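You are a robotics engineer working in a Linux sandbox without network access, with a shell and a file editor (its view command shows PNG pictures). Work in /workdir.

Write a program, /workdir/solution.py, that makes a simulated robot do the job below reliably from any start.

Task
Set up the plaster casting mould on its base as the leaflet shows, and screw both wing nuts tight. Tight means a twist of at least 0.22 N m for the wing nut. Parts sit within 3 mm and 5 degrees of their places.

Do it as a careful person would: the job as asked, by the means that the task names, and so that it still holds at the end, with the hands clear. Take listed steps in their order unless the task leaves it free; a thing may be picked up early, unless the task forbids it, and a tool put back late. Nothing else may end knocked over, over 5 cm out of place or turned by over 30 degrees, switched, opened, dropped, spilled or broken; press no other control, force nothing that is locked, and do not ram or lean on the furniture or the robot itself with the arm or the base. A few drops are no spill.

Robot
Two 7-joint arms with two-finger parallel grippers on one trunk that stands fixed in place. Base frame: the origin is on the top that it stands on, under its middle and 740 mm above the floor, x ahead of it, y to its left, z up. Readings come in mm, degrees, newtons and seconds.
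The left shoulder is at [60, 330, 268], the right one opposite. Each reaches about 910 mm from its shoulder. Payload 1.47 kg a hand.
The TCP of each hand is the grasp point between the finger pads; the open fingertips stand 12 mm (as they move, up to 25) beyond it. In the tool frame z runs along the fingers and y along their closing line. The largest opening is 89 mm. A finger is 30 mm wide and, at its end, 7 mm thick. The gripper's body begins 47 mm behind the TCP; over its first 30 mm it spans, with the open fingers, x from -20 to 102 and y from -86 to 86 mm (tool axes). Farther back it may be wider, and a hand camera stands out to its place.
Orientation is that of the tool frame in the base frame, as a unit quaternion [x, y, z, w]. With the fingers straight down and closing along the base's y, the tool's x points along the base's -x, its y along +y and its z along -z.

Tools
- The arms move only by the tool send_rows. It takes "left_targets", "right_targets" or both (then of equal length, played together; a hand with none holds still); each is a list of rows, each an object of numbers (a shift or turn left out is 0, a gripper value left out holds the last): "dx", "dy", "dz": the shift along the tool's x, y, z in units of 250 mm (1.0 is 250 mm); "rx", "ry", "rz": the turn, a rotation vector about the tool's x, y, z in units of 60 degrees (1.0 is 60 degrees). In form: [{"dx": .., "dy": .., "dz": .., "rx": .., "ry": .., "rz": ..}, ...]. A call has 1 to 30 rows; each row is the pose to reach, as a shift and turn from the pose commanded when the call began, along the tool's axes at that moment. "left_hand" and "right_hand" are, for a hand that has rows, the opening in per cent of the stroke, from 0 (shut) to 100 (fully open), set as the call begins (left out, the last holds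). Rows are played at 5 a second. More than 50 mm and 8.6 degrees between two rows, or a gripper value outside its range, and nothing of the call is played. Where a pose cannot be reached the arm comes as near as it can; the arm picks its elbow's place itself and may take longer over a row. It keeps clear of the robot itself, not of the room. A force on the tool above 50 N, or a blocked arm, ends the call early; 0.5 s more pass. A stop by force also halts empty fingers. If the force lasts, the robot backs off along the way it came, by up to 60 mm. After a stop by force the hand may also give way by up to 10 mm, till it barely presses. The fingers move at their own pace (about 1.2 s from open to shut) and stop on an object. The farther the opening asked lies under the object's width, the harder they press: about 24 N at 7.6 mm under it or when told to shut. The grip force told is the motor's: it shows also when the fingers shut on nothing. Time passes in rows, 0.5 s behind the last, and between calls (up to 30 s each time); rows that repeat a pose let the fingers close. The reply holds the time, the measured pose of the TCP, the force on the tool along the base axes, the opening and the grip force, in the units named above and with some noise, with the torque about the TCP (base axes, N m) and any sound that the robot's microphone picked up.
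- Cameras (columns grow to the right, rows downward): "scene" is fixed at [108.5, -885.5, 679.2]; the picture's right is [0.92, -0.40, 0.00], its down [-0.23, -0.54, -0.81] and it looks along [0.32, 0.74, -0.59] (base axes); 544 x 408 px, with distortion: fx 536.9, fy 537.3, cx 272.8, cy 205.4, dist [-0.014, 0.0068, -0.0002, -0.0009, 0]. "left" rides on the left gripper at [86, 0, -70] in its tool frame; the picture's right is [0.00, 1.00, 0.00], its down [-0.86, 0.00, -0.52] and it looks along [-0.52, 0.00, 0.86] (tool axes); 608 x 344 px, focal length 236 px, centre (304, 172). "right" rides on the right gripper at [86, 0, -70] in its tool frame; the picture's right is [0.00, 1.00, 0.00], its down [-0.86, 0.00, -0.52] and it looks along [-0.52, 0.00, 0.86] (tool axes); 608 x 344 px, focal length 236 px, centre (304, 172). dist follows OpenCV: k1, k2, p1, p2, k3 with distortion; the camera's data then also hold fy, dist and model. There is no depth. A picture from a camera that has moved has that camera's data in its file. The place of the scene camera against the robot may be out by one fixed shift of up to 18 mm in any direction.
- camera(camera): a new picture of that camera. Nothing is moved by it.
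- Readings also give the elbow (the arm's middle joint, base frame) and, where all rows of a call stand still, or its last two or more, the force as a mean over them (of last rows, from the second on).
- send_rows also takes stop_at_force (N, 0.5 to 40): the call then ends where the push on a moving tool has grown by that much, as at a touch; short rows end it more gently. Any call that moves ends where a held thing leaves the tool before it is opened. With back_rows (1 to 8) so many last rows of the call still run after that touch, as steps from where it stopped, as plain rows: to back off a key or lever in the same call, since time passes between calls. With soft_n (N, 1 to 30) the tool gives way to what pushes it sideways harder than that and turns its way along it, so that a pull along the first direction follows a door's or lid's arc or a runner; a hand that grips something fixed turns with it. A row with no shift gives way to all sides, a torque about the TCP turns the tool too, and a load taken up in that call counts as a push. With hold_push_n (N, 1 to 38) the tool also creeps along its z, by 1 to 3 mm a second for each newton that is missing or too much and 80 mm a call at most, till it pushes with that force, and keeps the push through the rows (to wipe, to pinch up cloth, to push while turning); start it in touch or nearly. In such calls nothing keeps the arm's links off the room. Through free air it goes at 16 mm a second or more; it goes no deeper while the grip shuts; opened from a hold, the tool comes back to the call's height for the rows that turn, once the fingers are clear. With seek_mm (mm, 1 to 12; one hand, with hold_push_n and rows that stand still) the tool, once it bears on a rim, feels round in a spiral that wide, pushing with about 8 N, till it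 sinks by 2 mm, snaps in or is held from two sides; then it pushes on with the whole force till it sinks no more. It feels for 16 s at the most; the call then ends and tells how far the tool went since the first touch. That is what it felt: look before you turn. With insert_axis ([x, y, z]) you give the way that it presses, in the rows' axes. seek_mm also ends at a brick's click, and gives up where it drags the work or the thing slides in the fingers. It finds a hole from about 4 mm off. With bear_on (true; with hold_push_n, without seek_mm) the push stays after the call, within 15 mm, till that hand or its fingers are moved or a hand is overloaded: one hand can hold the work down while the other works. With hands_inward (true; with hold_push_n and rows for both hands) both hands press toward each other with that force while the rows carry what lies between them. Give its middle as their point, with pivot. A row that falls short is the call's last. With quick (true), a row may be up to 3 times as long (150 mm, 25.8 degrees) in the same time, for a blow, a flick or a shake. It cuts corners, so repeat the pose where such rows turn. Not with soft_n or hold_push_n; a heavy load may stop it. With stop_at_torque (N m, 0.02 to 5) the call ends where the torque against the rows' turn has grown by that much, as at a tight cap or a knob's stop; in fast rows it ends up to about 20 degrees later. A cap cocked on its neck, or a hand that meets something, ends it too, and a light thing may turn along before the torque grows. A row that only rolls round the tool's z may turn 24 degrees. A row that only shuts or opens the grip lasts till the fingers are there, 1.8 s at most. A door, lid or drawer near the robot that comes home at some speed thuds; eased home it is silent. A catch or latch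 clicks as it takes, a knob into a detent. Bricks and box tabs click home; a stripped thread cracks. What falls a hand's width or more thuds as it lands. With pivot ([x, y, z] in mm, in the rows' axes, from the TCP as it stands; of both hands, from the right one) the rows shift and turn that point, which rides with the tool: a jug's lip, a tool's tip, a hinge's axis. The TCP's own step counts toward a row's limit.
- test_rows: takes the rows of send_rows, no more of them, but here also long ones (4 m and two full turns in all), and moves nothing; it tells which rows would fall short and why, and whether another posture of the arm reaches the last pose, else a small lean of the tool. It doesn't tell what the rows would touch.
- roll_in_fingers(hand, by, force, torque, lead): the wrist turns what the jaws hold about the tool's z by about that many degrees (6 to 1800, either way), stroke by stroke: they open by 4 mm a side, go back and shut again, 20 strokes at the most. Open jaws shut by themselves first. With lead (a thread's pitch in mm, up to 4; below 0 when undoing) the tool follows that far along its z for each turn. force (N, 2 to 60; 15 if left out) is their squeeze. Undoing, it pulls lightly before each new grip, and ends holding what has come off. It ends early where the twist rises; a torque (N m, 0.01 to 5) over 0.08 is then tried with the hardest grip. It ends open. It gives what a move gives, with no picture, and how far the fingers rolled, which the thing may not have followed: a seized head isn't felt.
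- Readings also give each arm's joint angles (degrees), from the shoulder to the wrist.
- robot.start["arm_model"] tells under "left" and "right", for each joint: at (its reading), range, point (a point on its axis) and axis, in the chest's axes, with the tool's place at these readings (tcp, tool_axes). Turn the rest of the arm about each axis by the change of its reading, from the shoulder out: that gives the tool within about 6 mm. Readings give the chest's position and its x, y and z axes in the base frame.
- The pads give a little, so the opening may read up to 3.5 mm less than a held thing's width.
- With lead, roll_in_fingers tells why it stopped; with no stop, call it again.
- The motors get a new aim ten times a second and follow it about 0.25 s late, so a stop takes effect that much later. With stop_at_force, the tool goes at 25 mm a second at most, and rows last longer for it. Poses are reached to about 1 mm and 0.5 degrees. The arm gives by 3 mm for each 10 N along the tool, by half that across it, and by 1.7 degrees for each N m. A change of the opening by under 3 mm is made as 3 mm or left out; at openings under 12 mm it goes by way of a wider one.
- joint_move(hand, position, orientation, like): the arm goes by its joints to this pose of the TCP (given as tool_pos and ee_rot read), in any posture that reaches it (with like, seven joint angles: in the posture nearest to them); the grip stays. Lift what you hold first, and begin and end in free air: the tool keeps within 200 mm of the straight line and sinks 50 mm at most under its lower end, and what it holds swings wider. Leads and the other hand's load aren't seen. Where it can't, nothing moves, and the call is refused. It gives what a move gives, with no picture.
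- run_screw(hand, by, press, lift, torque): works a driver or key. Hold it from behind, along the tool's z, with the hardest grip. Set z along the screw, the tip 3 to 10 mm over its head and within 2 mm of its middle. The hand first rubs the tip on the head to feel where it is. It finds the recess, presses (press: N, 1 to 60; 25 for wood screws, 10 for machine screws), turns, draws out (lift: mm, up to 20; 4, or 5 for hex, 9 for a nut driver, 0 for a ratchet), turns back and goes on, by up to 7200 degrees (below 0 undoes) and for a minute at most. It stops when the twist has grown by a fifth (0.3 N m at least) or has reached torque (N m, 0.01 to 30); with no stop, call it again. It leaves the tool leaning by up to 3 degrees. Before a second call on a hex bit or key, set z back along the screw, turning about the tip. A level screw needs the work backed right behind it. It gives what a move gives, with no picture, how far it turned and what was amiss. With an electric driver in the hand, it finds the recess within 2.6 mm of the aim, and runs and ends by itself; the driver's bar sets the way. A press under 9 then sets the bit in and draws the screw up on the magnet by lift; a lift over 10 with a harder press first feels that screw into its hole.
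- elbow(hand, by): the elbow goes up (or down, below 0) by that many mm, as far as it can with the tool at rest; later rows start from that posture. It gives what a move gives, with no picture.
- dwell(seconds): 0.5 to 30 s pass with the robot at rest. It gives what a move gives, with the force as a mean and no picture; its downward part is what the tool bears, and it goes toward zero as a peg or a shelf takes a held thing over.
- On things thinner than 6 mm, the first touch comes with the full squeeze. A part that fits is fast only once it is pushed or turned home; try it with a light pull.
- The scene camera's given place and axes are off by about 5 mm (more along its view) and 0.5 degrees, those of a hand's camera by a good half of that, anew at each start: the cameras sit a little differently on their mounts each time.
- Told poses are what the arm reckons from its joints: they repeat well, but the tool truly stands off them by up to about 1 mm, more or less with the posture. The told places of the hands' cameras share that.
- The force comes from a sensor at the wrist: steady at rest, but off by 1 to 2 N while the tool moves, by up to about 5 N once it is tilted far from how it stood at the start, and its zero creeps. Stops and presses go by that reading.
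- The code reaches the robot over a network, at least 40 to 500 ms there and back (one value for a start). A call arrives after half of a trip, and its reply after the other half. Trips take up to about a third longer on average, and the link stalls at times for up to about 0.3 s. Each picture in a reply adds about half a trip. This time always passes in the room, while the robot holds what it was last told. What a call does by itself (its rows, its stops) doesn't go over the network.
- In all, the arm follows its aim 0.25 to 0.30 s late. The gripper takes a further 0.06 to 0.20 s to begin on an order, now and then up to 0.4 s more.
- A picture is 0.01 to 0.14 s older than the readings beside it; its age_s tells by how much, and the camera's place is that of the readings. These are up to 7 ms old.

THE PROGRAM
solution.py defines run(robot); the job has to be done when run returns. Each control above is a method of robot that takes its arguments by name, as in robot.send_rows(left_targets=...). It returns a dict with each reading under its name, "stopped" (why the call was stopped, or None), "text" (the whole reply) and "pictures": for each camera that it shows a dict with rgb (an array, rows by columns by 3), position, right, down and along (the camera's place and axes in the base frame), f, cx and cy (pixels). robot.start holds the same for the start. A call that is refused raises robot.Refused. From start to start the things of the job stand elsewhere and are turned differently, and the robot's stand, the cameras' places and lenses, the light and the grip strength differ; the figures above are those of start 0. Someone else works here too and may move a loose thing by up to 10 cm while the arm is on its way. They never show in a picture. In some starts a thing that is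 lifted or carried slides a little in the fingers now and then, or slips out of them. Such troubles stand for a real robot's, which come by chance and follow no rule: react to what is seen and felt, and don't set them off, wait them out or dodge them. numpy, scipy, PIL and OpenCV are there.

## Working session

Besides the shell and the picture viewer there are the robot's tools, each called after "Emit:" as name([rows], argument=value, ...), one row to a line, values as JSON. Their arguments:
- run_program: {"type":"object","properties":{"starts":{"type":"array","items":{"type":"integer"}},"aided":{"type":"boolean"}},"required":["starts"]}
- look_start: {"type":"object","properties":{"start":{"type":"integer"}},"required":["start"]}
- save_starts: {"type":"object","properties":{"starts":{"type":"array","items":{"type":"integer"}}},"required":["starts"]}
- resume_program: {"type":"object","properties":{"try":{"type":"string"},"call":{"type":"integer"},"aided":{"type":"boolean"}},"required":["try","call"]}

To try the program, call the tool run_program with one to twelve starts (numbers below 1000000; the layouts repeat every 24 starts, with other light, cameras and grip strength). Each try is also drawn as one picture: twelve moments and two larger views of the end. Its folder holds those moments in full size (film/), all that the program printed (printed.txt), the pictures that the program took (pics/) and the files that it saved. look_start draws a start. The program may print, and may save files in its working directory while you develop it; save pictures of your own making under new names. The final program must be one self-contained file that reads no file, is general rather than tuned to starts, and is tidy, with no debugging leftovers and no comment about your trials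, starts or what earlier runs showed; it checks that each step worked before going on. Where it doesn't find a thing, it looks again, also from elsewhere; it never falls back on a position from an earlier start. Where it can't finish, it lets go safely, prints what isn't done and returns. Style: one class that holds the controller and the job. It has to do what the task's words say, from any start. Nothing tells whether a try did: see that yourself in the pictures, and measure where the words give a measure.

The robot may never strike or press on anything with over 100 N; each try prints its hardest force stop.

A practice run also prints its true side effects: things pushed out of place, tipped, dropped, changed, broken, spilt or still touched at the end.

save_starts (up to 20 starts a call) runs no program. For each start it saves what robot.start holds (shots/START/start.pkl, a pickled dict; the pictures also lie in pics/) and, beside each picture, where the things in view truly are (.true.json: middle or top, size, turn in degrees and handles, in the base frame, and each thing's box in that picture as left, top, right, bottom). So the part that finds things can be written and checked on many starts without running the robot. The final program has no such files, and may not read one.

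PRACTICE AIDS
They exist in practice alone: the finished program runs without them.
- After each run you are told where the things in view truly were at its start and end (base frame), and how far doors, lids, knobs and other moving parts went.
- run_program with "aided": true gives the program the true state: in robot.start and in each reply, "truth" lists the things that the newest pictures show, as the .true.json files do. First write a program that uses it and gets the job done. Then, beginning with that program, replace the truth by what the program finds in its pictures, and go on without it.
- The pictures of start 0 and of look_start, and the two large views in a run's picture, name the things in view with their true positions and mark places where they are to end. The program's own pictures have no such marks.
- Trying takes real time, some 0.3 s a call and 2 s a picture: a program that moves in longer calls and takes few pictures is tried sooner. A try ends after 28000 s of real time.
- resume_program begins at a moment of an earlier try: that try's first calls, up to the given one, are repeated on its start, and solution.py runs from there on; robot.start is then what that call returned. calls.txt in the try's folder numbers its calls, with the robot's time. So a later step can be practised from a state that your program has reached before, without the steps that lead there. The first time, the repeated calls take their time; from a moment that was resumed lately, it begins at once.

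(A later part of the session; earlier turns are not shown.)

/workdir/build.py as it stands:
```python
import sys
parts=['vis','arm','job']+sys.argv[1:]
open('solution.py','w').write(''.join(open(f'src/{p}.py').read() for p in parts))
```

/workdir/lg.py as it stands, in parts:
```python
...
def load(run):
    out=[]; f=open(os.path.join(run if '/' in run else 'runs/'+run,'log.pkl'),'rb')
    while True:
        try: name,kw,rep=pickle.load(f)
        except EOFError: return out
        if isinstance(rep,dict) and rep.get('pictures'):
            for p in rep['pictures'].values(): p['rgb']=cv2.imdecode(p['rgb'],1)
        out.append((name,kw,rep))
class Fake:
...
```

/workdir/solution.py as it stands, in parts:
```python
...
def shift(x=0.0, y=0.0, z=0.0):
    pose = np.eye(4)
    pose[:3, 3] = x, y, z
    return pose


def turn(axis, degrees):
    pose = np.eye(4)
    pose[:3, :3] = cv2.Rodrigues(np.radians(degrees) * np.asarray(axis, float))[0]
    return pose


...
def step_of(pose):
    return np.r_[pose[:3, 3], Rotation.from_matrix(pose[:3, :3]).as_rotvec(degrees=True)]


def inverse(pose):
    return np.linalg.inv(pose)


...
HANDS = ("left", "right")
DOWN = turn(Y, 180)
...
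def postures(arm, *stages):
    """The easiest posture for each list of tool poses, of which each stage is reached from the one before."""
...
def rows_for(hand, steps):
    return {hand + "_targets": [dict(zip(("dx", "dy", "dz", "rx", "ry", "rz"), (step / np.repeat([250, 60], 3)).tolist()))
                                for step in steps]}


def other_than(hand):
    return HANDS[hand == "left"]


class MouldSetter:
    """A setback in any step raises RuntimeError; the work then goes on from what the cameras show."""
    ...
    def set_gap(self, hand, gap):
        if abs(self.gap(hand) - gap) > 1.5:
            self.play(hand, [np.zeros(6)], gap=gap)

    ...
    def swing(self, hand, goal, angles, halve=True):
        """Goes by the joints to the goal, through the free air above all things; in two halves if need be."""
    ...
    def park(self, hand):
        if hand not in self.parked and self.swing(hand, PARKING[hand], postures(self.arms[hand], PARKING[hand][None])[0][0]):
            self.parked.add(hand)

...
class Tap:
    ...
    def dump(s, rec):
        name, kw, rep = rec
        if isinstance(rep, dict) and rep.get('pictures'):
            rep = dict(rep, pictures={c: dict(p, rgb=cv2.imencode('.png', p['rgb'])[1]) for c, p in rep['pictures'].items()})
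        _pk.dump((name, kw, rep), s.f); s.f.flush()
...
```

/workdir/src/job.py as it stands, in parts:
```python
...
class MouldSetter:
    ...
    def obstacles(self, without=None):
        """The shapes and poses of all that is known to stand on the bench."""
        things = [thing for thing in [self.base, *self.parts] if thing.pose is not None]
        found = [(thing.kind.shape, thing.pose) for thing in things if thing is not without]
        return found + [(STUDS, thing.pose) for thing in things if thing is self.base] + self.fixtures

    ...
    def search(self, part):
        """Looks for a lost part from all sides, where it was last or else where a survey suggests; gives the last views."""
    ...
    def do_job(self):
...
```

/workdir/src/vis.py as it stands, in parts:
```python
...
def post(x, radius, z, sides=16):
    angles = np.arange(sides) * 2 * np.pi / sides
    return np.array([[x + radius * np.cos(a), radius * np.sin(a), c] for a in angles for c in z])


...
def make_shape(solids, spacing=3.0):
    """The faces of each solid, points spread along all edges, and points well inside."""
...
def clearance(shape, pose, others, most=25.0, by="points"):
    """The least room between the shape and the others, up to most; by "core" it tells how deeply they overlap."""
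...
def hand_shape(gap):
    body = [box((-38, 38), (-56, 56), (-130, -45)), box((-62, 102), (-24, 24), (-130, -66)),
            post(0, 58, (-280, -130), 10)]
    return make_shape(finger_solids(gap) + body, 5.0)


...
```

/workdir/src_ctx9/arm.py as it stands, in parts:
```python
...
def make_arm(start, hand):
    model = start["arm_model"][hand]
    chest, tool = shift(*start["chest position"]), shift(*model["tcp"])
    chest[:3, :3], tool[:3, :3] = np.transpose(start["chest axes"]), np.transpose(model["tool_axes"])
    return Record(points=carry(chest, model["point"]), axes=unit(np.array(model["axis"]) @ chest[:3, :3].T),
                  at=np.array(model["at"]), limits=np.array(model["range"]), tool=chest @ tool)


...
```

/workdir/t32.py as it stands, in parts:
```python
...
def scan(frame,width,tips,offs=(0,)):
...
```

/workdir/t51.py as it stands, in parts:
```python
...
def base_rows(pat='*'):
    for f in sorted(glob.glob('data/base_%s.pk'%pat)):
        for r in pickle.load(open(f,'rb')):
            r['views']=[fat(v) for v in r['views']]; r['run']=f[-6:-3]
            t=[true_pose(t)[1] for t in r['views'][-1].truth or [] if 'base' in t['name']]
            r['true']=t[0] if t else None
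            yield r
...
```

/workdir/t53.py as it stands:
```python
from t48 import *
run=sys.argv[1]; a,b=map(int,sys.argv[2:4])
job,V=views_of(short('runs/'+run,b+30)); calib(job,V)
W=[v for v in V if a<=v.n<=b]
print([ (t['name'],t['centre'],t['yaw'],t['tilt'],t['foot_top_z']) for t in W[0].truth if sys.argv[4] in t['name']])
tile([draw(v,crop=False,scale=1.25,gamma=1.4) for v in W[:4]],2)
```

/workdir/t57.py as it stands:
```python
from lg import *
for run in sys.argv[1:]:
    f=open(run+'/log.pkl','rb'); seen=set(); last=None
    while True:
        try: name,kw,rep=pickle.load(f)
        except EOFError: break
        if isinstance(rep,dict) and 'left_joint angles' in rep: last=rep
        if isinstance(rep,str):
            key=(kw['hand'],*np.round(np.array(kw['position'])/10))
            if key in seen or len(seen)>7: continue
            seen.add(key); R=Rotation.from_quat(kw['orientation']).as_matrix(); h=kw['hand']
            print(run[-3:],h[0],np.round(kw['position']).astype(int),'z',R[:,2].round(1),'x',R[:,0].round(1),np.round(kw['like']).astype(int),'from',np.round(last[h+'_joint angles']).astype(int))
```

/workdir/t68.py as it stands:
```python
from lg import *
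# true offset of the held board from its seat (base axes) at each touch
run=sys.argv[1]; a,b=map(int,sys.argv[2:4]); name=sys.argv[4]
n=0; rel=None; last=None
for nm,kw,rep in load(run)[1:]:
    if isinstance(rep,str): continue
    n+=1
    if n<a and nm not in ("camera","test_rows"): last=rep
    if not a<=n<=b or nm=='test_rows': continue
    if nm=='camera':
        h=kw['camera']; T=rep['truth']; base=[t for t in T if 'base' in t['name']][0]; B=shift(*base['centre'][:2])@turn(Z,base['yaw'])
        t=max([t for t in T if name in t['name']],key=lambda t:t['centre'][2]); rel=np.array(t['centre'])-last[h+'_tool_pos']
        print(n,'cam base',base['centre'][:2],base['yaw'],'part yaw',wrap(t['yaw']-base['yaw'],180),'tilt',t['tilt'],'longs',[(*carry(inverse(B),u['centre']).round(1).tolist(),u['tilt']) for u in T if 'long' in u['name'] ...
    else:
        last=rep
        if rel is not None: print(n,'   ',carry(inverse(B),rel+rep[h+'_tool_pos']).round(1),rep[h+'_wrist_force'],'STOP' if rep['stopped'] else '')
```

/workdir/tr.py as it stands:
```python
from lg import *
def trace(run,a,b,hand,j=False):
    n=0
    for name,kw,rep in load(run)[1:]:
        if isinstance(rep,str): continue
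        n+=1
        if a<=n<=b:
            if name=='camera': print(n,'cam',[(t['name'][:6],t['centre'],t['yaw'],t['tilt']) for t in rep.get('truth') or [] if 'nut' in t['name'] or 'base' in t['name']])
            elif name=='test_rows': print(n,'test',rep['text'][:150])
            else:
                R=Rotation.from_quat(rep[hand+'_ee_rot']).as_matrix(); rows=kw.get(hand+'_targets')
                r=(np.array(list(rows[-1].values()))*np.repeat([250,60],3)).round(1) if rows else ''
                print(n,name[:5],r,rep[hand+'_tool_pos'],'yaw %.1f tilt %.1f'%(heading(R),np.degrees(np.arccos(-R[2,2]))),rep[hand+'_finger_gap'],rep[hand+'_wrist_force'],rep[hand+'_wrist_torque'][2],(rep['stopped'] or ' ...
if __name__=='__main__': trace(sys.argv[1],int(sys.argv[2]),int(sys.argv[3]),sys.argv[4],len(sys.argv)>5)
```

```bash
cd /workdir && export OMP_NUM_THREADS=1 OPENBLAS_NUM_THREADS=1; timeout 200 python t53.py 034_start111 49 60 blue; timeout 100 python t68.py runs/034_start111 47 62 blue | cut -c1-150; timeout 100 python tr.py 034_start111 47 58 left j | cut -c1-220
```

```text
[('blue dentil mould', [222.0, -167.0, 194.0], -176.0, 0, [185.0, 204.0])]
49 cam base [222.0, -137.0] -177.0 part yaw 1.0 tilt 0 longs []
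50     [-1.7 28.1 58.5] [0.2, 0.4, -1.2] 
51 cam base [222.0, -137.0] -177.0 part yaw 1.0 tilt 0 longs []
52     [-2.5 28.3 36.1] [0.3, -0.4, -0.7] 
53     [-2.9 28.2 33.4] [-0.2, 0.6, 0.6] STOP
54     [-2.6 28.4 58.4] [0.1, -0.2, -0.8] 
55 cam base [222.0, -137.0] -177.0 part yaw 1.0 tilt 0 longs []
56     [-8.6 27.2 36.7] [0.8, 0.5, -1.5] 
57     [-8.4 28.5 34.1] [0.2, 0.4, 0.3] STOP
58     [-7.6 28.  59.2] [0.2, 0.1, -1.0] 
59 cam base [222.0, -137.0] -177.0 part yaw 1.0 tilt 0 longs []
60     [-8.  27.7 36.8] [0.5, 0.2, -1.3] 
61     [-8.2 27.9 33.8] [0.1, 0.2, 0.2] STOP
62     [-8.1 27.3 58.6] [0.3, 0.2, -1.1] 
47 joint  [248.3, -165.6, 210.2] yaw -176.4 tilt 0.2 46.5 [0.4, 0.3, -1.5] 0.0  [  72.   12.   -3.  105.    1.   63. -108.]
48 test every row is in reach
49 cam [('mould ', [222.0, -137.0, 44.0], -177.0, 0), ('wing n', [490.0, 21.0, 8.0], 106.0, 90), ('wing n', [384.0, 33.0, 8.0], 41.0, 90)]
50 send_ [ -3.9   1.2 135.4  -0.   -0.1   0. ] [251.5, -163.6, 74.7] yaw -176.4 tilt 0.1 46.5 [0.2, 0.4, -1.2] 0.0  [  70.   23.   -1.  114.    1.   44. -108.]
51 cam [('mould ', [222.0, -137.0, 44.0], -177.0, 0), ('wing n', [384.0, 33.0, 8.0], 41.0, 90)]
52 send_ [-0.   0.2 22.3 -0.   0.1 -0.1] [251.5, -163.7, 51.8] yaw -176.4 tilt 0.2 46.5 [0.3, -0.4, -0.7] 0.0  [  70.   26.   -1.  114.    0.   40. -108.]
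53 send_ [ 0.   0.  11.5  0.  -0.   0. ] [251.9, -163.6, 49.1] yaw -176.4 tilt 0.1 46.5 [-0.2, 0.6, 0.6] 0.01 stopped in row 5 (left hand): the force  [  69.   26.   -1.  114.    0.   40. -108.]
54 send_ [ -0.    0.  -25.3  -0.    0.    0. ] [251.6, -163.8, 74.1] yaw -176.4 tilt 0.2 46.5 [0.1, -0.2, -0.8] 0.0  [  69.   23.   -0.  114.    0.   44. -108.]
55 cam [('mould ', [222.0, -137.0, 44.0], -177.0, 0), ('wing n', [384.0, 33.0, 8.0], 41.0, 90)]
56 send_ [-5.6  0.  22.1 -0.   0.1 -0.1] [257.6, -162.5, 51.8] yaw -176.4 tilt 0.2 46.5 [0.8, 0.5, -1.5] 0.0  [  68.   26.   -0.  114.    0.   41. -108.]
57 send_ [-0.   0.  11.5 -0.  -0.  -0. ] [257.5, -163.8, 49.2] yaw -176.4 tilt 0.1 46.5 [0.2, 0.4, 0.3] 0.0 stopped in row 4 (left hand): the force  [  68.   26.    0.  114.   -0.   40. -108.]
58 send_ [  0.   0. -25.   0.   0.  -0.] [256.7, -163.4, 74.3] yaw -176.4 tilt 0.2 46.5 [0.2, 0.1, -1.0] 0.0  [  68.   23.    0.  113.   -0.   44. -108.]
```

View /workdir/v/a.png

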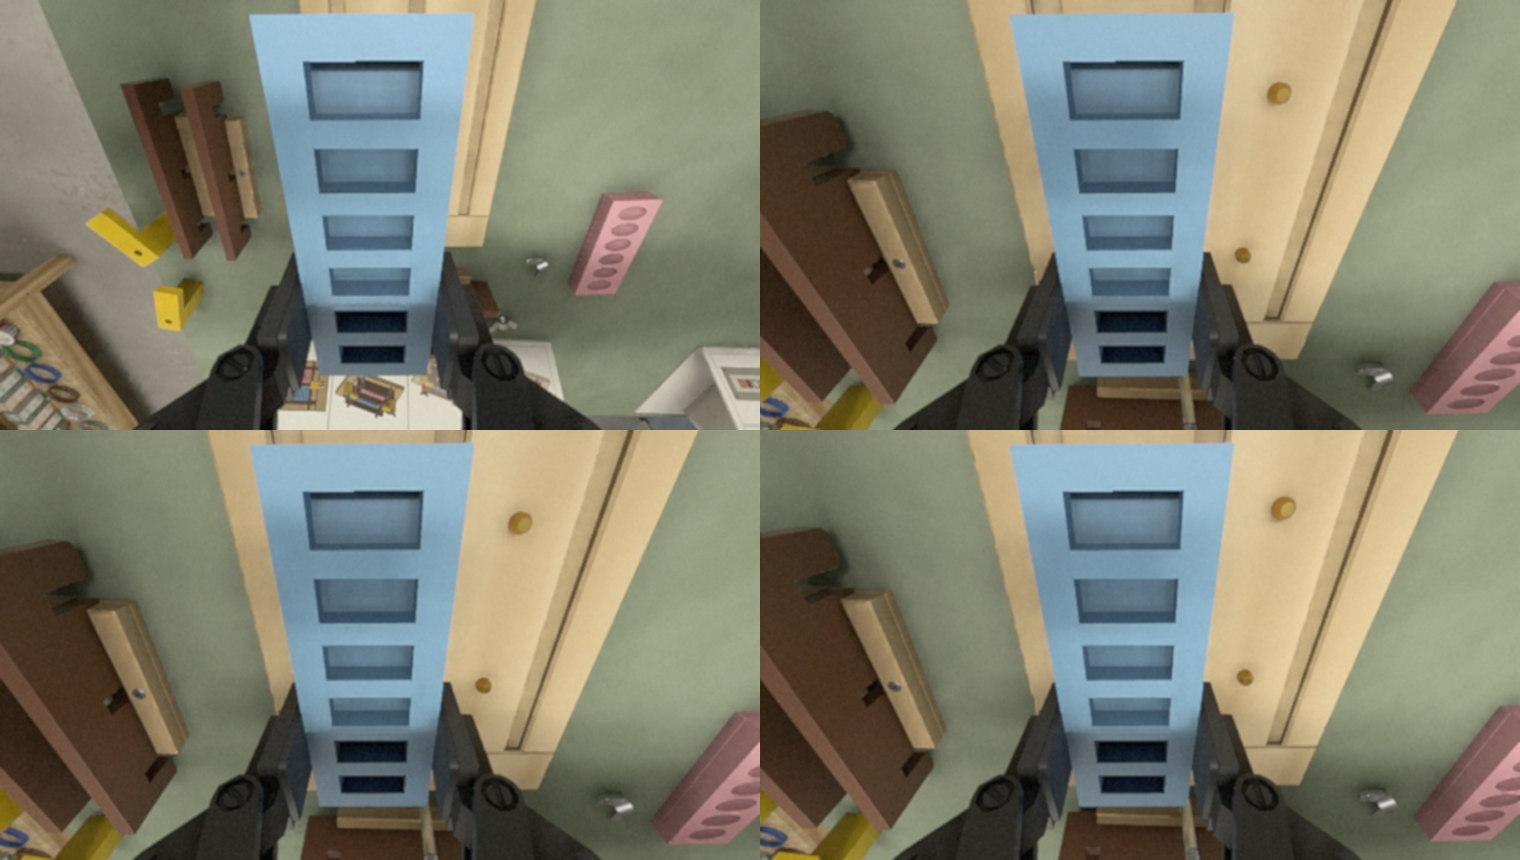

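```bash
cd /workdir && export OMP_NUM_THREADS=1 OPENBLAS_NUM_THREADS=1; timeout 100 python t57.py runs/034_start110 runs/034_start111 runs/034_start112; grep -n -A12 "#431" runs/034_start110/log.txt | cut -c1-250 | head -30; timeout 100 python tr.py 034_start110 431 437 right j | cut -c1-330; ls runs | grep -E "start(14|38|110)$"; grep -h "TAKE wing nut" runs/0*_start14/log.txt runs/0*_start38/log.txt | head
```

```text
110 r [ 101 -242  210] z [-0.7 -0.  -0.7] x [-0.7 -0.   0.7] [  24  -43    0  159   14  106 -162] from [ 32 -33   5 150   2  64 127]
110 r [  90 -242  210] z [ 0.  -0.5 -0.9] x [-0.1  0.9 -0.5] [ 85 -53   0 160  -5 103  -9] from [-15 -51   5 159   4  71 -34]
110 r [ 147 -253  218] z [-0.2  0.  -1. ] x [ 1.  -0.1 -0.2] [ 28 -75   0 165   6  98  37] from [106 -62   4 160  -6 100 152]
110 r [ 103 -227  260] z [-0.1 -0.2 -1. ] x [ 0.9 -0.4  0. ] [ 67 -69   2 163   0  99  94] from [106 -62   4 160  -6 100 152]
110 r [  16 -225  218] z [ 0.2 -0.1 -1. ] x [-0.9  0.3 -0.2] [126 -76   0 165  -6  99 -37] from [ 99 -64   2 162  -2  92 -21]
110 r [  47 -221  225] z [ 0.3 -0.2 -0.9] x [ 0.8 -0.5  0.3] [118 -65   0 161  -9 102 153] from [114 -70   2 164  -4  95 -32]
110 r [ 121 -241  225] z [-0.3 -0.  -0.9] x [-0.9 -0.1  0.3] [  33  -66    0  162    9  102 -152] from [114 -70   2 164  -4  95 -32]
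110 r [ 146 -258  218] z [-0.2  0.  -1. ] x [ 1.  -0.2 -0.2] [ 26 -77   0 166   6  99  38] from [122 -75   2 165  -4  98 -37]
111 r [ 80 114 210] z [-0.  0. -1.] x [1.  0.3 0. ] [ 87  -4   0 124   0  60  71] from [-57  -6  -3 106   0  79   0]
111 r [ 189 -196  218] z [ 0.1  0.2 -1. ] x [-0.5 -0.9 -0.2] [ 42 -78   0 170   3  79 162] from [ 74 -62   2 165 -18  72  80]
112 l [ 33 112 218] z [ 0.1  0.1 -1. ] x [-0.7 -0.7 -0.2] [103 -45   0 154  -5  79 -31] from [124 -59  -2 161 -18  90 126]
112 l [406  76 210] z [-0.6 -0.6 -0.5] x [-0.4 -0.4  0.9] [  12   16    0  112   46   93 -139] from [ 38   5   1 115   0  61 151]
188:#431 FIND wing nut [  80.2 -244.2    9.    97.7] tilt93 0.83 [0.83 0.83]
189:TAKE wing nut right grip [  6.  21.  10. -85.  35. -35.] gap 41 cost 29.4 #431
190-TAKE wing nut right grip [  6.  21.  10. -85.  35. -35.] gap 41 cost 36.3 #433
191-TAKE wing nut right grip [  6.  21.  10. -85.  35. -35.] gap 41 cost 43.2 #435
192-#437 LOSE wing nut [  80.2 -244.2    9.    97.7]
193-Setback: no grip on the wing nut is within reach
194-   REFUSED joint_move it found no way there; nothing moved
195-#446 FIND wing nut [  80.5 -244.3    8.1  -82.2] tilt91 0.84 [0.84 0.84]
196-#446 LOSE wing nut [  80.5 -244.3    8.1  -82.2]
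197-Setback: no grip on the wing nut is within reach
198-#454 FIND wing nut [  80.2 -244.     8.3  -83.4] tilt91 0.83 [0.83 0.83]
199-#454 LOSE wing nut [  80.2 -244.     8.3  -83.4]
200-Setback: no grip on the wing nut is within reach
201-#462 FIND wing nut [  80.4 -244.3    8.    97.6] tilt90 0.84 [0.84 0.84]
431 cam [('mould ', [294.0, -255.0, 44.0], -92.0, 0), ('wing n', [90.0, -243.0, 8.0], 97.0, 90), ('wing n', [289.0, -367.0, 82.0], 42.0, 0)]
432 joint  [90.5, -237.2, 210.0] yaw -79.5 tilt 44.9 88.8 [0.4, 1.2, -0.8] -0.08  [ 83. -35.   4. 154.  -5. 105. 167.]
433 test right hand would fall short: row 1 (row 1: the arm would meet the robot's body; short by 61.0 mm and 0.0 degrees; no clear posture reaches the last po
434 joint  [90.5, -237.1, 210.0] yaw -79.3 tilt 44.9 88.8 [0.5, 1.1, -1.0] -0.08  [ 83. -35.   4. 154.  -5. 105. 167.]
435 test right hand would fall short: row 1 (row 1: the arm would meet the robot's body; short by 61.0 mm and 0.0 degrees; no clear posture reaches the last po
436 joint  [90.5, -237.1, 210.0] yaw -79.3 tilt 44.9 88.8 [0.4, 1.2, -0.8] -0.07  [ 83. -35.   4. 154.  -5. 105. 167.]
437 test right hand would fall short: row 1 (row 1: the arm would meet the robot's body; short by 61.0 mm and 0.0 degrees; no clear posture reaches the last po
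015_start38
028_start110
031_start110
032_start14
033_start110
034_start110grep: runs/0*_start14/log.txt: No such file or directory
grep: runs/0*_start38/log.txt: No such file or directory
```

View /workdir/runs/034_start110/film.png

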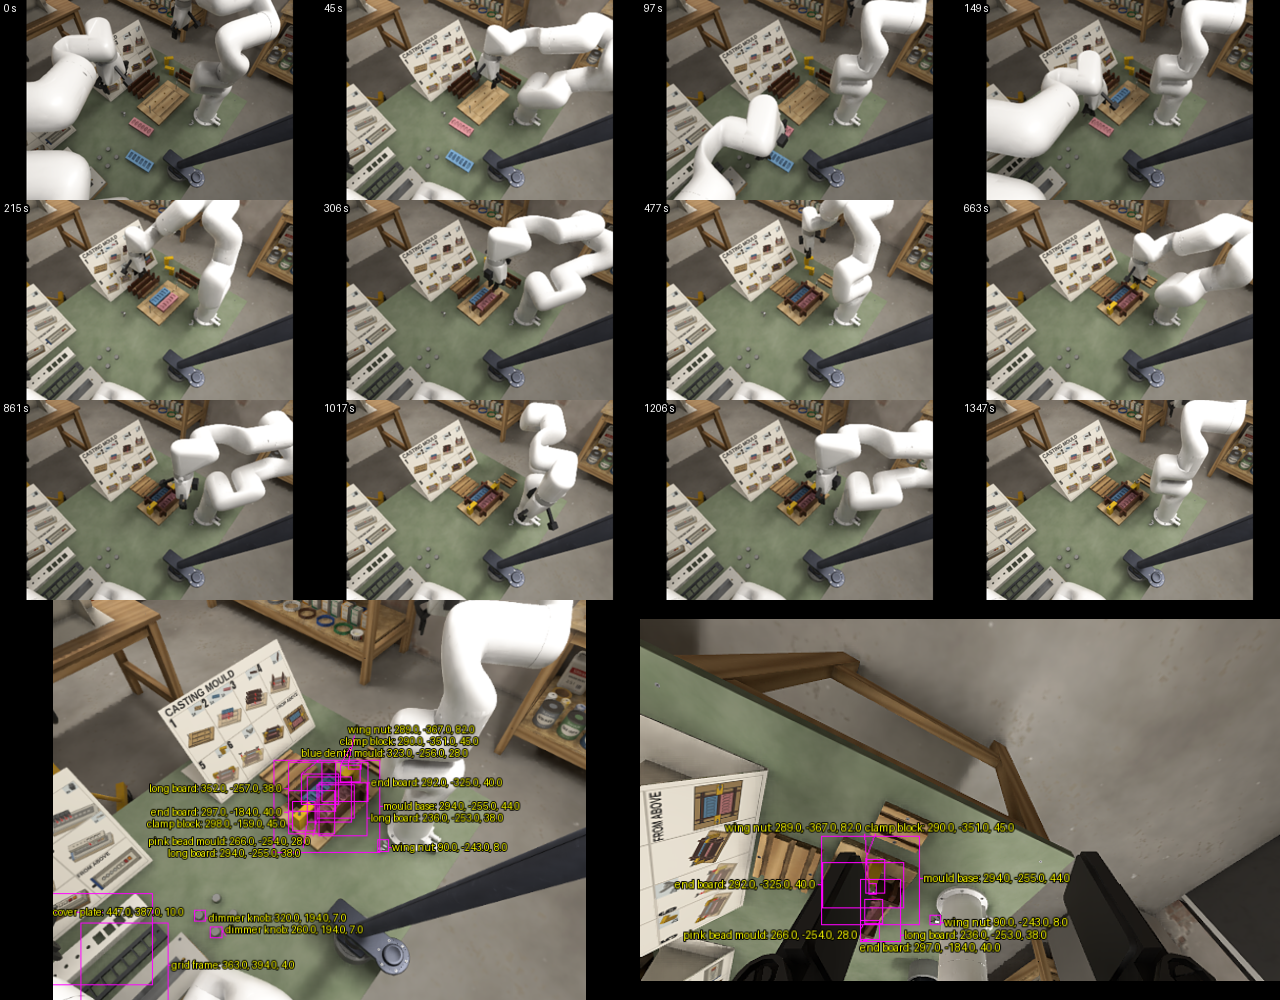

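```bash
cd /workdir && cat src/x_reach.py; ls runs/032_start14; cut -c1-220 runs/032_start14/printed.txt | head -60; grep -h "TAKE wing nut\|Setback" runs/028_start110/log.txt runs/031_start110/log.txt | head -20
```

```text
import re
np.set_printoptions(precision=1,suppress=True,linewidth=200)
def run(robot):
    global POSTURE_SEEDS
    job=MouldSetter(robot)
    def test(hand,steps):
        rows=[dict(zip(("dx","dy","dz","rx","ry","rz"),(np.array(s)/np.repeat([250,60],3)).tolist())) for s in steps]
        t=robot.test_rows(**{hand+'_targets':rows})['text']
        m=re.search(r'\(row (\d+): ([^;]*);',t)
        return (int(m.group(1)),m.group(2)[-40:]) if m else (99,'')
    for h in HANDS: job.set_gap(h,46)
    S0=POSTURE_SEEDS
    def go(hand,g,seeds):
        global POSTURE_SEEDS
        POSTURE_SEEDS=S0; job.park(HANDS[hand=='left'])
        POSTURE_SEEDS=seeds
        a,st=postures(job.arms[hand],g[None]); POSTURE_SEEDS=S0
        ok=np.isfinite(st[0]) and job.swing(hand,g,a[0])
        print(hand,g[:2,3],round(heading(g)),'ok',ok,a[0].round(),np.round(job.reading[hand+'_joint angles']),end=' ')
        return ok
    az=np.degrees(np.arctan2(101,132))
    for seeds in (((0,0,70),),((30,0,70),),((-30,0,70),)):
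        if go('right',shift(192,-229,210)@turn(Z,az+180+120)@DOWN,seeds):
            g=raised(job.aim['right'],101)
            print(job.move('right',g),step_of(inverse(g)@job.tool('right')),np.round(job.reading['right_joint angles']))
            for k in range(4):
                g=g@turn(Z,60); print('    ',job.move('right',g),step_of(inverse(g)@job.tool('right')),np.round(job.reading['right_joint angles']),job.reading['stopped'])
    for hand,az in (('right',79),('left',-80)):
        for yaw in (200,240,270,300):
            if go(hand,shift(120,-9,210)@turn(Z,yaw+90)@DOWN,((0,0,70),)):
                print([test(hand,[[0,0,27.5*k,0,0,0] for k in (1,2,3,4)]+[[0,0,110,0,0,s*d] for d in range(10,251,10)]) for s in (1,-1)])
                break
            print()
    for p,y0 in (((120,147),25),((56,139),60)):
      for yaw in (y0,y0+180):
        for hand,seeds in (('left',((0,0,70),)),('left',((15,160,-40),(-15,-160,-40))),('right',((0,0,70),))):
            if go(hand,shift(*p,210)@turn(Z,yaw)@DOWN,seeds): print(test(hand,[[0,0,18*k,0,0,0] for k in range(1,11)]))
            else: print()
calls.txt
film
film.png
out.txt
pics
printed.txt
solution.py
['stopped', 'text', 'right hand would fall short', 'truth', 'pictures']
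Setback: the blue mould is not to be seen
Setback: the blue mould is not to be seen
Setback: the blue mould is not to be seen
Setback: the blue mould is not to be seen
Setback: the blue mould is not to be seen
Setback: the blue mould is not to be seen
Setback: the blue mould is not to be seen
Setback: the blue mould is not to be seen
Setback: the blue mould is not to be seen
Setback: the blue mould is not to be seen
Setback: the blue mould is not to be seen
Setback: the blue mould is not to be seen
Setback: the blue mould is not to be seen
Setback: the blue mould is not to be seen
Setback: the blue mould is not to be seen
Setback: the blue mould is not to be seen
Setback: the blue mould is not to be seen
Setback: the blue mould is not to be seen
Setback: the blue mould is not to be seen
Setback: the blue mould is not to be seen
```

```bash
cd /workdir && cp solution.py /tmp/sol034.py && cat > src/x_reach.py <<'EOF'

import re,pickle,time
np.set_printoptions(precision=1,suppress=True,linewidth=200)
def run(robot):
    job=MouldSetter(robot); out=[]
    for h in HANDS: job.set_gap(h,41)
    for hand in HANDS:
        job.park(other_than(hand))
        g=shift(300,-150,250)@turn(Z,180)@DOWN
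        job.swing(hand,g,postures(job.arms[hand],g[None])[0][0])
        t0=time.time()
        for az in range(0,181,30):
            for tilt in (0,15,30,45,60):
                if tilt==0 and az>60: continue
                for roll in (0,90,180,270):
                    T=shift(90,-243,4+tilt/5)@turn(Z,az)@turn(Y,tilt)@turn(Z,roll)@DOWN@shift(z=-24)
                    t=robot.test_rows(**rows_for(hand,[step_of(inverse(job.aim[hand])@T)]))['text']
                    out.append((hand,az,tilt,roll,t))
        pickle.dump(out,open('scan.pk','wb'))
        print(hand,time.time()-t0)
EOF
python build.py x_reach
```

```text
(no output)
```

Emit:
run_program(starts=[14], aided=true)

```text
start 14: the program ran to its end; ended at 27 s after 254 calls; force stops 0; side effects: none; picture: runs/035_start14/film.png
truly, at the start (base frame, mm): mould base middle [294.0, -255.0, 44.0], turned -92.0 degrees; pink bead mould middle [278.0, -50.0, 10.0], turned 6.0 degrees; blue dentil mould middle [163.0, 82.0, 10.0], turned -170.0 degrees; long board middle [417.0, -265.0, 31.0], turned -90.0 degrees; long board middle [457.0, -265.0, 31.0], turned -90.0 degrees; long board middle [497.0, -265.0, 31.0], turned -90.0 degrees; end board middle [280.0, -454.0, 28.0], turned 0.0 degrees; clamp block middle [411.0, -453.0, 27.0], turned 21.0 degrees; end board middle [280.0, -496.0, 28.0], turned 0.0 degrees; clamp block middle [471.0, -523.0, 27.0], turned -129.0 degrees; wing nut middle [90.0, -243.0, 8.0], turned 97.0 degrees; wing nut middle [411.0, -47.0, 8.0], turned 162.0 degrees; mould leaflet middle [624.0, -265.0, 133.0], turned -90.0 degrees; dimmer knob middle [320.0, 140.0, 7.0], turned -90.0 degrees; dimmer knob middle [260.0, 140.0, 7.0], turned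 -90.0 degrees; dimmer knob middle [320.0, 194.0, 7.0], turned -90.0 degrees
truly, at the end (base frame, mm): mould base middle [294.0, -255.0, 44.0], turned -92.0 degrees; pink bead mould middle [278.0, -50.0, 10.0], turned 6.0 degrees; blue dentil mould middle [163.0, 82.0, 10.0], turned -170.0 degrees; long board middle [417.0, -265.0, 31.0], turned -90.0 degrees; long board middle [457.0, -265.0, 31.0], turned -90.0 degrees; long board middle [497.0, -265.0, 31.0], turned -90.0 degrees; end board middle [280.0, -454.0, 28.0], turned 0.0 degrees; clamp block middle [411.0, -453.0, 27.0], turned 21.0 degrees; end board middle [280.0, -496.0, 28.0], turned 0.0 degrees; clamp block middle [471.0, -523.0, 27.0], turned -129.0 degrees; wing nut middle [90.0, -243.0, 8.0], turned 97.0 degrees; wing nut middle [411.0, -47.0, 8.0], turned 162.0 degrees; grid frame middle [363.0, 394.0, 4.0], turned -90.0 degrees; cover plate middle [447.0, 387.0, 10.0], turned -90.0 degrees; mould leaflet middle [624.0, -265.0, 133.0], turned -90.0 degrees; dimmer knob middle [320.0, 140.0, 7.0], turned -90.0 degrees
left 28.853294610977173
right 31.050013780593872
```

```bash
cd /workdir && cat > t77.py <<'EOF'
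import pickle,re,sys,collections
O=pickle.load(open(sys.argv[1]+'/scan.pk','rb'))
kinds=collections.Counter(re.sub(r'-?[\d.]+','#',t) for *_,t in O)
for k,n in kinds.most_common(8): print(n,k[:400])
def code(t):
    if 'fall short' not in t: return 'OK  '
    if 'another posture' in t: return 'ok  '
    m=re.search(r'short by ([\d.]+)',t); return ('b' if 'body' in t else 'x')+'%-3.0f'%float(m.group(1))
D={o[:4]:code(o[4]) for o in O}
for h in('left','right'):
    print(h)
    for az in sorted({o[1] for o in O}):
        print('%4d'%az,' | '.join(''.join(D.get((h,az,t,r),'    ') for r in sorted({o[3] for o in O})) for t in sorted({o[2] for o in O})))
EOF
python t77.py runs/035_start14
```

```text
61 every row is in reach
38 left hand would fall short: row # (row #: the arm would meet the other arm; short by # mm and # degrees; no clear posture reaches the last pose from here)
32 right hand would fall short: row # (row #: the arm would meet the robot's body; short by # mm and # degrees; no clear posture reaches the last pose from here)
30 right hand would fall short: row # (row #: joint #, # at its end (# is at the shoulder); short by # mm and # degrees; no clear posture reaches the last pose from here)
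21 left hand would fall short: row # (row #: the arm would meet the robot's body; short by # mm and # degrees; no clear posture reaches the last pose from here)
20 left hand would fall short: row # (row #: the arm would meet the robot's body; short by # mm and # degrees; no clear posture reaches the last pose from here; it does with the tool turned by [#, #, #] degrees about the base axes)
18 right hand would fall short: row # (row #: the arm would meet the robot's body; short by # mm and # degrees; no clear posture reaches the last pose from here; it does with the tool turned by [#, #, #] degrees about the base axes)
11 left hand would fall short: row # (row #: the arm would meet the other arm; short by # mm and # degrees; no clear posture reaches the last pose from here; it does with the tool turned by [#, #, #] degrees about the base axes)
left
   0 x155x163x148x163 | x142x114x105x144 | x127b9  b30 OK   | b26 OK  b25 OK   | b24 OK  b23 OK  
  30 x138x164x138x162 | x120x103x71 x78  | x108b18 b8  b10  | OK  b10 OK  b6   | OK  OK  OK  OK  
  60 x154x160x163x164 | b67 x94 OK  b32  | b28 b15 OK  b17  | OK  b6  OK  b6   | OK  OK  OK  OK  
  90                  | b44 x97 OK  b75  | b24 b15 OK  x27  | OK  OK  OK  OK   | OK  OK  OK  OK  
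 120                  | x138x102b24 x152 | b6  b17 ok  x164 | OK  b11 b60 x172 | b48 b44 b70 x179
 150                  | x170x110x137x183 | x164b21 b84 x205 | b71 ok  b93 x223 | b67 ok  b109x236
 180                  | x177x172x156x194 | x196x168b125x216 | x210b92 b140x232 | x222b117b148x246
right
   0 b131x93 x93 x93  | b100x43 x50 x55  | b34 b13 b30 OK   | b26 OK  b25 OK   | b24 OK  b23 OK  
  30 x114x93 x93 x93  | b88 b32 x24 x26  | b39 b17 b8  b10  | OK  b10 OK  b6   | ok  OK  OK  OK  
  60 x101x93 x93 x93  | b69 b43 ok  b31  | b34 b15 OK  b16  | OK  b5  OK  b5   | OK  OK  OK  OK  
  90                  | x58 b37 ok  b42  | b29 b15 OK  b14  | OK  OK  OK  OK   | OK  OK  OK  OK  
 120                  | x56 x42 x33 x121 | b6  b23 OK  x118 | OK  b10 OK  b123 | b49 b44 b38 b137
 150                  | x91 x77 x63 x123 | b75 b20 b39 x142 | b70 OK  b31 x159 | b65 OK  b27 x176
 180                  | x116x106x92 x128 | x133x100b78 x159 | x142b79 b77 x186 | x143b80 b76 x208
```

```bash
cd /workdir && cat > src/x_reach.py <<'EOF'

import re,pickle,time
np.set_printoptions(precision=1,suppress=True,linewidth=200)
def run(robot):
    job=MouldSetter(robot); out=[]
    for hand in HANDS:
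        job.park(other_than(hand))
        g=shift(300,-150,250)@turn(Z,180)@DOWN
        job.swing(hand,g,postures(job.arms[hand],g[None])[0][0])
        for gap in (89,41):
          job.set_gap(hand,gap)
          for az in ((70,) if gap==89 else (70,0)):
            for tilt,roll in ((0,0),(0,90),(0,180),(20,0),(20,90),(20,180),(45,0),(45,90)):
                row=[]
                for z in (30,70,120,170,210):
                    lo,hi=40,264
                    while hi-lo>4:
                        r=(lo+hi)/2
                        T=shift(60,-330,z)@turn(Z,az)@shift(r)@turn(Y,tilt)@turn(Z,roll)@DOWN
                        t=robot.test_rows(**rows_for(hand,[step_of(inverse(job.aim[hand])@T)]))['text']
                        out.append((hand,gap,T,t))
                        if 'fall short' not in t or 'another posture' in t: hi=r
                        else: lo=r
                    row.append(hi)
                open('table.txt','a').write('%s gap %d az %d tilt %d roll %d %s\n'%(hand,gap,az,tilt,roll,np.round(row)))
        pickle.dump(out,open('scan.pk','wb'))
EOF
python build.py x_reach
```

```text
(no output)
```

Emit:
run_program(starts=[14], aided=true)

```text
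start 14: the program ran to its end; ended at 79 s after 1446 calls; force stops 0; side effects: none; picture: runs/036_start14/film.png
truly, at the start (base frame, mm): mould base middle [294.0, -255.0, 44.0], turned -92.0 degrees; pink bead mould middle [278.0, -50.0, 10.0], turned 6.0 degrees; blue dentil mould middle [163.0, 82.0, 10.0], turned -170.0 degrees; long board middle [417.0, -265.0, 31.0], turned -90.0 degrees; long board middle [457.0, -265.0, 31.0], turned -90.0 degrees; long board middle [497.0, -265.0, 31.0], turned -90.0 degrees; end board middle [280.0, -454.0, 28.0], turned 0.0 degrees; clamp block middle [411.0, -453.0, 27.0], turned 21.0 degrees; end board middle [280.0, -496.0, 28.0], turned 0.0 degrees; clamp block middle [471.0, -523.0, 27.0], turned -129.0 degrees; wing nut middle [90.0, -243.0, 8.0], turned 97.0 degrees; wing nut middle [411.0, -47.0, 8.0], turned 162.0 degrees; mould leaflet middle [624.0, -265.0, 133.0], turned -90.0 degrees; dimmer knob middle [320.0, 140.0, 7.0], turned -90.0 degrees; dimmer knob middle [260.0, 140.0, 7.0], turned -90.0 degrees; dimmer knob middle [320.0, 194.0, 7.0], turned -90.0 degrees
truly, at the end (base frame, mm): mould base middle [294.0, -255.0, 44.0], turned -92.0 degrees; pink bead mould middle [278.0, -50.0, 10.0], turned 6.0 degrees; blue dentil mould middle [163.0, 82.0, 10.0], turned -170.0 degrees; long board middle [417.0, -265.0, 31.0], turned -90.0 degrees; long board middle [457.0, -265.0, 31.0], turned -90.0 degrees; long board middle [497.0, -265.0, 31.0], turned -90.0 degrees; end board middle [280.0, -454.0, 28.0], turned 0.0 degrees; clamp block middle [411.0, -453.0, 27.0], turned 21.0 degrees; end board middle [280.0, -496.0, 28.0], turned 0.0 degrees; clamp block middle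 [471.0, -523.0, 27.0], turned -129.0 degrees; wing nut middle [90.0, -243.0, 8.0], turned 97.0 degrees; wing nut middle [411.0, -47.0, 8.0], turned 162.0 degrees; grid frame middle [363.0, 394.0, 4.0], turned -90.0 degrees; cover plate middle [447.0, 387.0, 10.0], turned -90.0 degrees; mould leaflet middle [624.0, -265.0, 133.0], turned -90.0 degrees; dimmer knob middle [320.0, 140.0, 7.0], turned -90.0 degrees
```

```bash
cd /workdir && cat runs/036_start14/table.txt
```

```text
left gap 89 az 70 tilt 0 roll 0 [173. 173. 176. 212. 215.]
left gap 89 az 70 tilt 0 roll 90 [156. 156. 162. 173. 180.]
left gap 89 az 70 tilt 0 roll 180 [145. 152. 162. 166. 166.]
left gap 89 az 70 tilt 20 roll 0 [134. 138. 162. 176. 184.]
left gap 89 az 70 tilt 20 roll 90 [131. 131. 124. 152. 156.]
left gap 89 az 70 tilt 20 roll 180 [ 89.  89. 117. 131. 134.]
left gap 89 az 70 tilt 45 roll 0 [ 86.  89. 117. 128. 142.]
left gap 89 az 70 tilt 45 roll 90 [117. 106. 110. 117. 142.]
left gap 41 az 70 tilt 0 roll 0 [173. 173. 176. 212. 215.]
left gap 41 az 70 tilt 0 roll 90 [145. 156. 162. 173. 180.]
left gap 41 az 70 tilt 0 roll 180 [145. 152. 162. 166. 166.]
left gap 41 az 70 tilt 20 roll 0 [134. 138. 162. 176. 184.]
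left gap 41 az 70 tilt 20 roll 90 [117. 114. 117. 134. 145.]
left gap 41 az 70 tilt 20 roll 180 [ 89.  96. 117. 131. 134.]
left gap 41 az 70 tilt 45 roll 0 [ 92. 103. 117. 128. 142.]
left gap 41 az 70 tilt 45 roll 90 [110. 110. 100. 110. 114.]
left gap 41 az 0 tilt 0 roll 0 [184. 184. 173. 218. 218.]
left gap 41 az 0 tilt 0 roll 90 [166. 166. 166. 166. 176.]
left gap 41 az 0 tilt 0 roll 180 [166. 170. 173. 173. 170.]
left gap 41 az 0 tilt 20 roll 0 [145. 142. 264. 264. 264.]
left gap 41 az 0 tilt 20 roll 90 [128. 124. 114. 145. 264.]
left gap 41 az 0 tilt 20 roll 180 [100. 106. 124. 142. 138.]
left gap 41 az 0 tilt 45 roll 0 [264 264 264 264 264]
left gap 41 az 0 tilt 45 roll 90 [264 264 264 264 264]
right gap 89 az 70 tilt 0 roll 0 [173. 173. 176. 176. 170.]
right gap 89 az 70 tilt 0 roll 90 [156. 152. 156. 145. 152.]
right gap 89 az 70 tilt 0 roll 180 [120. 120. 124. 124. 120.]
right gap 89 az 70 tilt 20 roll 0 [134. 134. 134. 138. 120.]
right gap 89 az 70 tilt 20 roll 90 [131. 131. 120. 128. 120.]
right gap 89 az 70 tilt 20 roll 180 [86. 89. 86. 92. 78.]
right gap 89 az 70 tilt 45 roll 0 [86. 86. 82. 89. 64.]
right gap 89 az 70 tilt 45 roll 90 [117. 106. 106. 106. 106.]
right gap 41 az 70 tilt 0 roll 0 [173. 173. 176. 176. 170.]
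right gap 41 az 70 tilt 0 roll 90 [145. 134. 134. 134. 134.]
right gap 41 az 70 tilt 0 roll 180 [120. 120. 124. 124. 120.]
right gap 41 az 70 tilt 20 roll 0 [134. 134. 134. 138. 120.]
right gap 41 az 70 tilt 20 roll 90 [117. 114. 117. 106. 114.]
right gap 41 az 70 tilt 20 roll 180 [89. 96. 86. 92. 86.]
right gap 41 az 70 tilt 45 roll 0 [ 92. 100.  89.  92.  89.]
right gap 41 az 70 tilt 45 roll 90 [110. 110. 100.  96.  96.]
right gap 41 az 0 tilt 0 roll 0 [184. 184. 170. 176. 170.]
right gap 41 az 0 tilt 0 roll 90 [156. 145. 142. 128. 134.]
right gap 41 az 0 tilt 0 roll 180 [131. 131. 120. 124. 120.]
right gap 41 az 0 tilt 20 roll 0 [145. 142. 134. 138. 120.]
right gap 41 az 0 tilt 20 roll 90 [128. 124. 117. 110. 117.]
right gap 41 az 0 tilt 20 roll 180 [ 96. 103.  92.  96.  86.]
right gap 41 az 0 tilt 45 roll 0 [100. 110.  96.  96.  89.]
right gap 41 az 0 tilt 45 roll 90 [120. 120. 110. 100.  96.]
```

```bash
cd /workdir && export OMP_NUM_THREADS=1 OPENBLAS_NUM_THREADS=1; cat > t78.py <<'EOF'
from lg import *
O=[o for o in pickle.load(open('runs/036_start14/scan.pk','rb')) if o[0]=='right']
for h,az,tilt,roll,t in pickle.load(open('runs/035_start14/scan.pk','rb')):
    if h=='right': O.append((h,41,shift(90,-243,4+tilt/5)@turn(Z,az)@turn(Y,tilt)@turn(Z,roll)@DOWN@shift(z=-24),t))
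job=MouldSetter(Record(start=pickle.load(open('runs/034_start110/log.pkl','rb'))[2])) if 0 else None
st=load('034_start110')[0][2]; arm=make_arm(st,'right')
COL=make_shape([post(0, 52, (0, 600), 24)], 5.0)
rows=[]
A,S=postures(arm,np.array([o[2] for o in O]))
for (h,gap,T,t),a,s in zip(O,A,S):
    ok='fall short' not in t or 'another posture' in t
    c=clearance(hand_shape(gap),T,[(COL,shift(60,-330))],60)
    rows.append((c,ok,np.isfinite(s),'another' in t,'body' in t,np.degrees(np.arccos(-T[2,2])),T[2,3],gap))
R=np.array(rows,float)
for lo in range(-4,40,3):
    m=(R[:,0]>=lo)&(R[:,0]<lo+3)
    print(lo,'n',m.sum(),'ok',int(R[m,1].sum()),'mine finite',int(R[m,2].sum()),'ok&finite',int((R[m,1]*R[m,2]).sum()),'| low z: n',(m&(R[:,6]<80)).sum(),'ok',int(R[m&(R[:,6]<80),1].sum()))
m=(R[:,1]>0)&(R[:,2]==0); print('ok but no posture of mine',m.sum(),'of',R[:,1].sum(), 'of which another',R[m,3].sum())
EOF
timeout 300 python t78.py
```

```text
-4 n 61 ok 9 mine finite 38 ok&finite 8 | low z: n 26 ok 1
-1 n 49 ok 13 mine finite 43 ok&finite 9 | low z: n 19 ok 6
2 n 47 ok 5 mine finite 32 ok&finite 5 | low z: n 14 ok 0
5 n 85 ok 38 mine finite 74 ok&finite 30 | low z: n 37 ok 16
8 n 91 ok 52 mine finite 77 ok&finite 43 | low z: n 41 ok 19
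11 n 67 ok 33 mine finite 52 ok&finite 29 | low z: n 34 ok 12
14 n 55 ok 38 mine finite 41 ok&finite 30 | low z: n 37 ok 21
17 n 39 ok 30 mine finite 26 ok&finite 19 | low z: n 24 ok 20
20 n 35 ok 32 mine finite 33 ok&finite 30 | low z: n 20 ok 17
23 n 21 ok 19 mine finite 14 ok&finite 14 | low z: n 10 ok 8
26 n 18 ok 18 mine finite 11 ok&finite 11 | low z: n 10 ok 10
29 n 16 ok 15 mine finite 7 ok&finite 7 | low z: n 10 ok 9
32 n 6 ok 6 mine finite 4 ok&finite 4 | low z: n 4 ok 4
35 n 8 ok 8 mine finite 6 ok&finite 6 | low z: n 4 ok 4
38 n 15 ok 15 mine finite 8 ok&finite 8 | low z: n 8 ok 8
ok but no posture of mine 86 of 409.0 of which another 48.0
```

```bash
cd /workdir && export OMP_NUM_THREADS=1 OPENBLAS_NUM_THREADS=1; cat t58.py | head -30; cat > mk6.py <<'EOF'
from lg import *
NAMES={id(v):k for k,v in globals().items() if k.isupper() and isinstance(v,Record)}
def pack(L): return [(NAMES.get(id(s)) or s,p) for s,p in L]
def thin(v): return dict(rgb=np.float16(v.rgb),pose=v.pose,told=v.told,tool=v.tool,focal=v.focal,centre=v.centre,clear=np.uint8(v.clear),tones=[np.float16(t) for t in v.tones],hand=v.hand)
class Rec(MouldSetter):
    rows=None; pics=None
    def picture(s,hand):
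        v=MouldSetter.picture(s,hand); v.n=s.robot.i; v.truth=s.robot.truth; return v
    def follow(s,part,views):
        before=part.pose
        if part is s.base:
            t=[t for t in views[-1].truth if t['name']=='mould base']
            for v in views: s.pics[v.n]=thin(v)
            row=dict(views=[(v.n,pack(v.blockers)) for v in views],others=pack(s.obstacles(part)),before=before,truth=t[0] if t else None,load=s.load and s.load.part.kind.name)
        MouldSetter.follow(s,part,views)
        if part is s.base: s.rows.append(dict(row,after=part.pose))
for run in sys.argv[1:]:
    job=Rec(Fake(load(run))); job.rows=[]; job.pics={}
    try: job.do_job()
    except Exception as e: print('stopped',repr(e)[:100],job.robot.i)
    pickle.dump((job.rows,job.pics),open('data/base_%s.pk'%run,'wb')); print(run,len(job.rows),flush=True)
EOF
df -h . | tail -1; (timeout 570 python mk6.py 034_start111 034_start114 034_start116 > /tmp/m1.txt 2>&1 &); timeout 570 python mk6.py 034_start112 034_start117 034_start119 034_start126 > /tmp/m2.txt 2>&1; grep -v Setback /tmp/m1.txt /tmp/m2.txt
```

```text
from lg import *
import re
def truths(run):
    f=open(run+'/log.pkl','rb'); n=-1; out={}
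    while True:
        try: name,kw,rep=pickle.load(f)
        except EOFError: return out
        if isinstance(rep,str): continue
        n+=1
        if name=='camera': out[n]=(kw['camera'],rep.get('truth') or [])
if __name__=='__main__':
  for run in sys.argv[1:]:
    T=truths(run); errs=[]
    for l in open(run+'/log.txt'):
        m=re.match(r'#(\d+) +follow \[(.*?)\] (-?[\d.]+) base (.*)',l)
        if m:
            p=np.array(m[2].split(),float); h,tr=T[int(m[1])]
            t=[t for t in tr if t['name']=='mould base']
            if t:
                d=turn(Z,-p[3])[:2,:2]@(p[:2]-t[0]['centre'][:2]); errs.append((int(m[1]),h[0],*d,wrap(p[3]-t[0]['yaw'],180)))
    E=np.array([e[2:] for e in errs])
    print(run[5:],'mean',E.mean(0).round(1),'sd',E.std(0).round(1),' '.join('#%d%s(%.1f,%.1f)'%e[:4] for e in errs if np.hypot(e[2],e[3])>1.9)[:330])
/dev/vda        252G   11G   71G  13% /
/tmp/m1.txt:The mould is set up and both wing nuts are tight.
/tmp/m1.txt:034_start111 75
/tmp/m1.txt:The mould is set up and both wing nuts are tight.
/tmp/m1.txt:034_start114 33
/tmp/m2.txt:The mould is set up and both wing nuts are tight.
/tmp/m2.txt:034_start112 54
/tmp/m2.txt:The mould is set up and both wing nuts are tight.
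/tmp/m2.txt:034_start117 34
/tmp/m2.txt:The mould is set up and both wing nuts are tight.
/tmp/m2.txt:034_start119 33
/tmp/m2.txt:The mould is set up and both wing nuts are tight.
/tmp/m2.txt:034_start126 33
```

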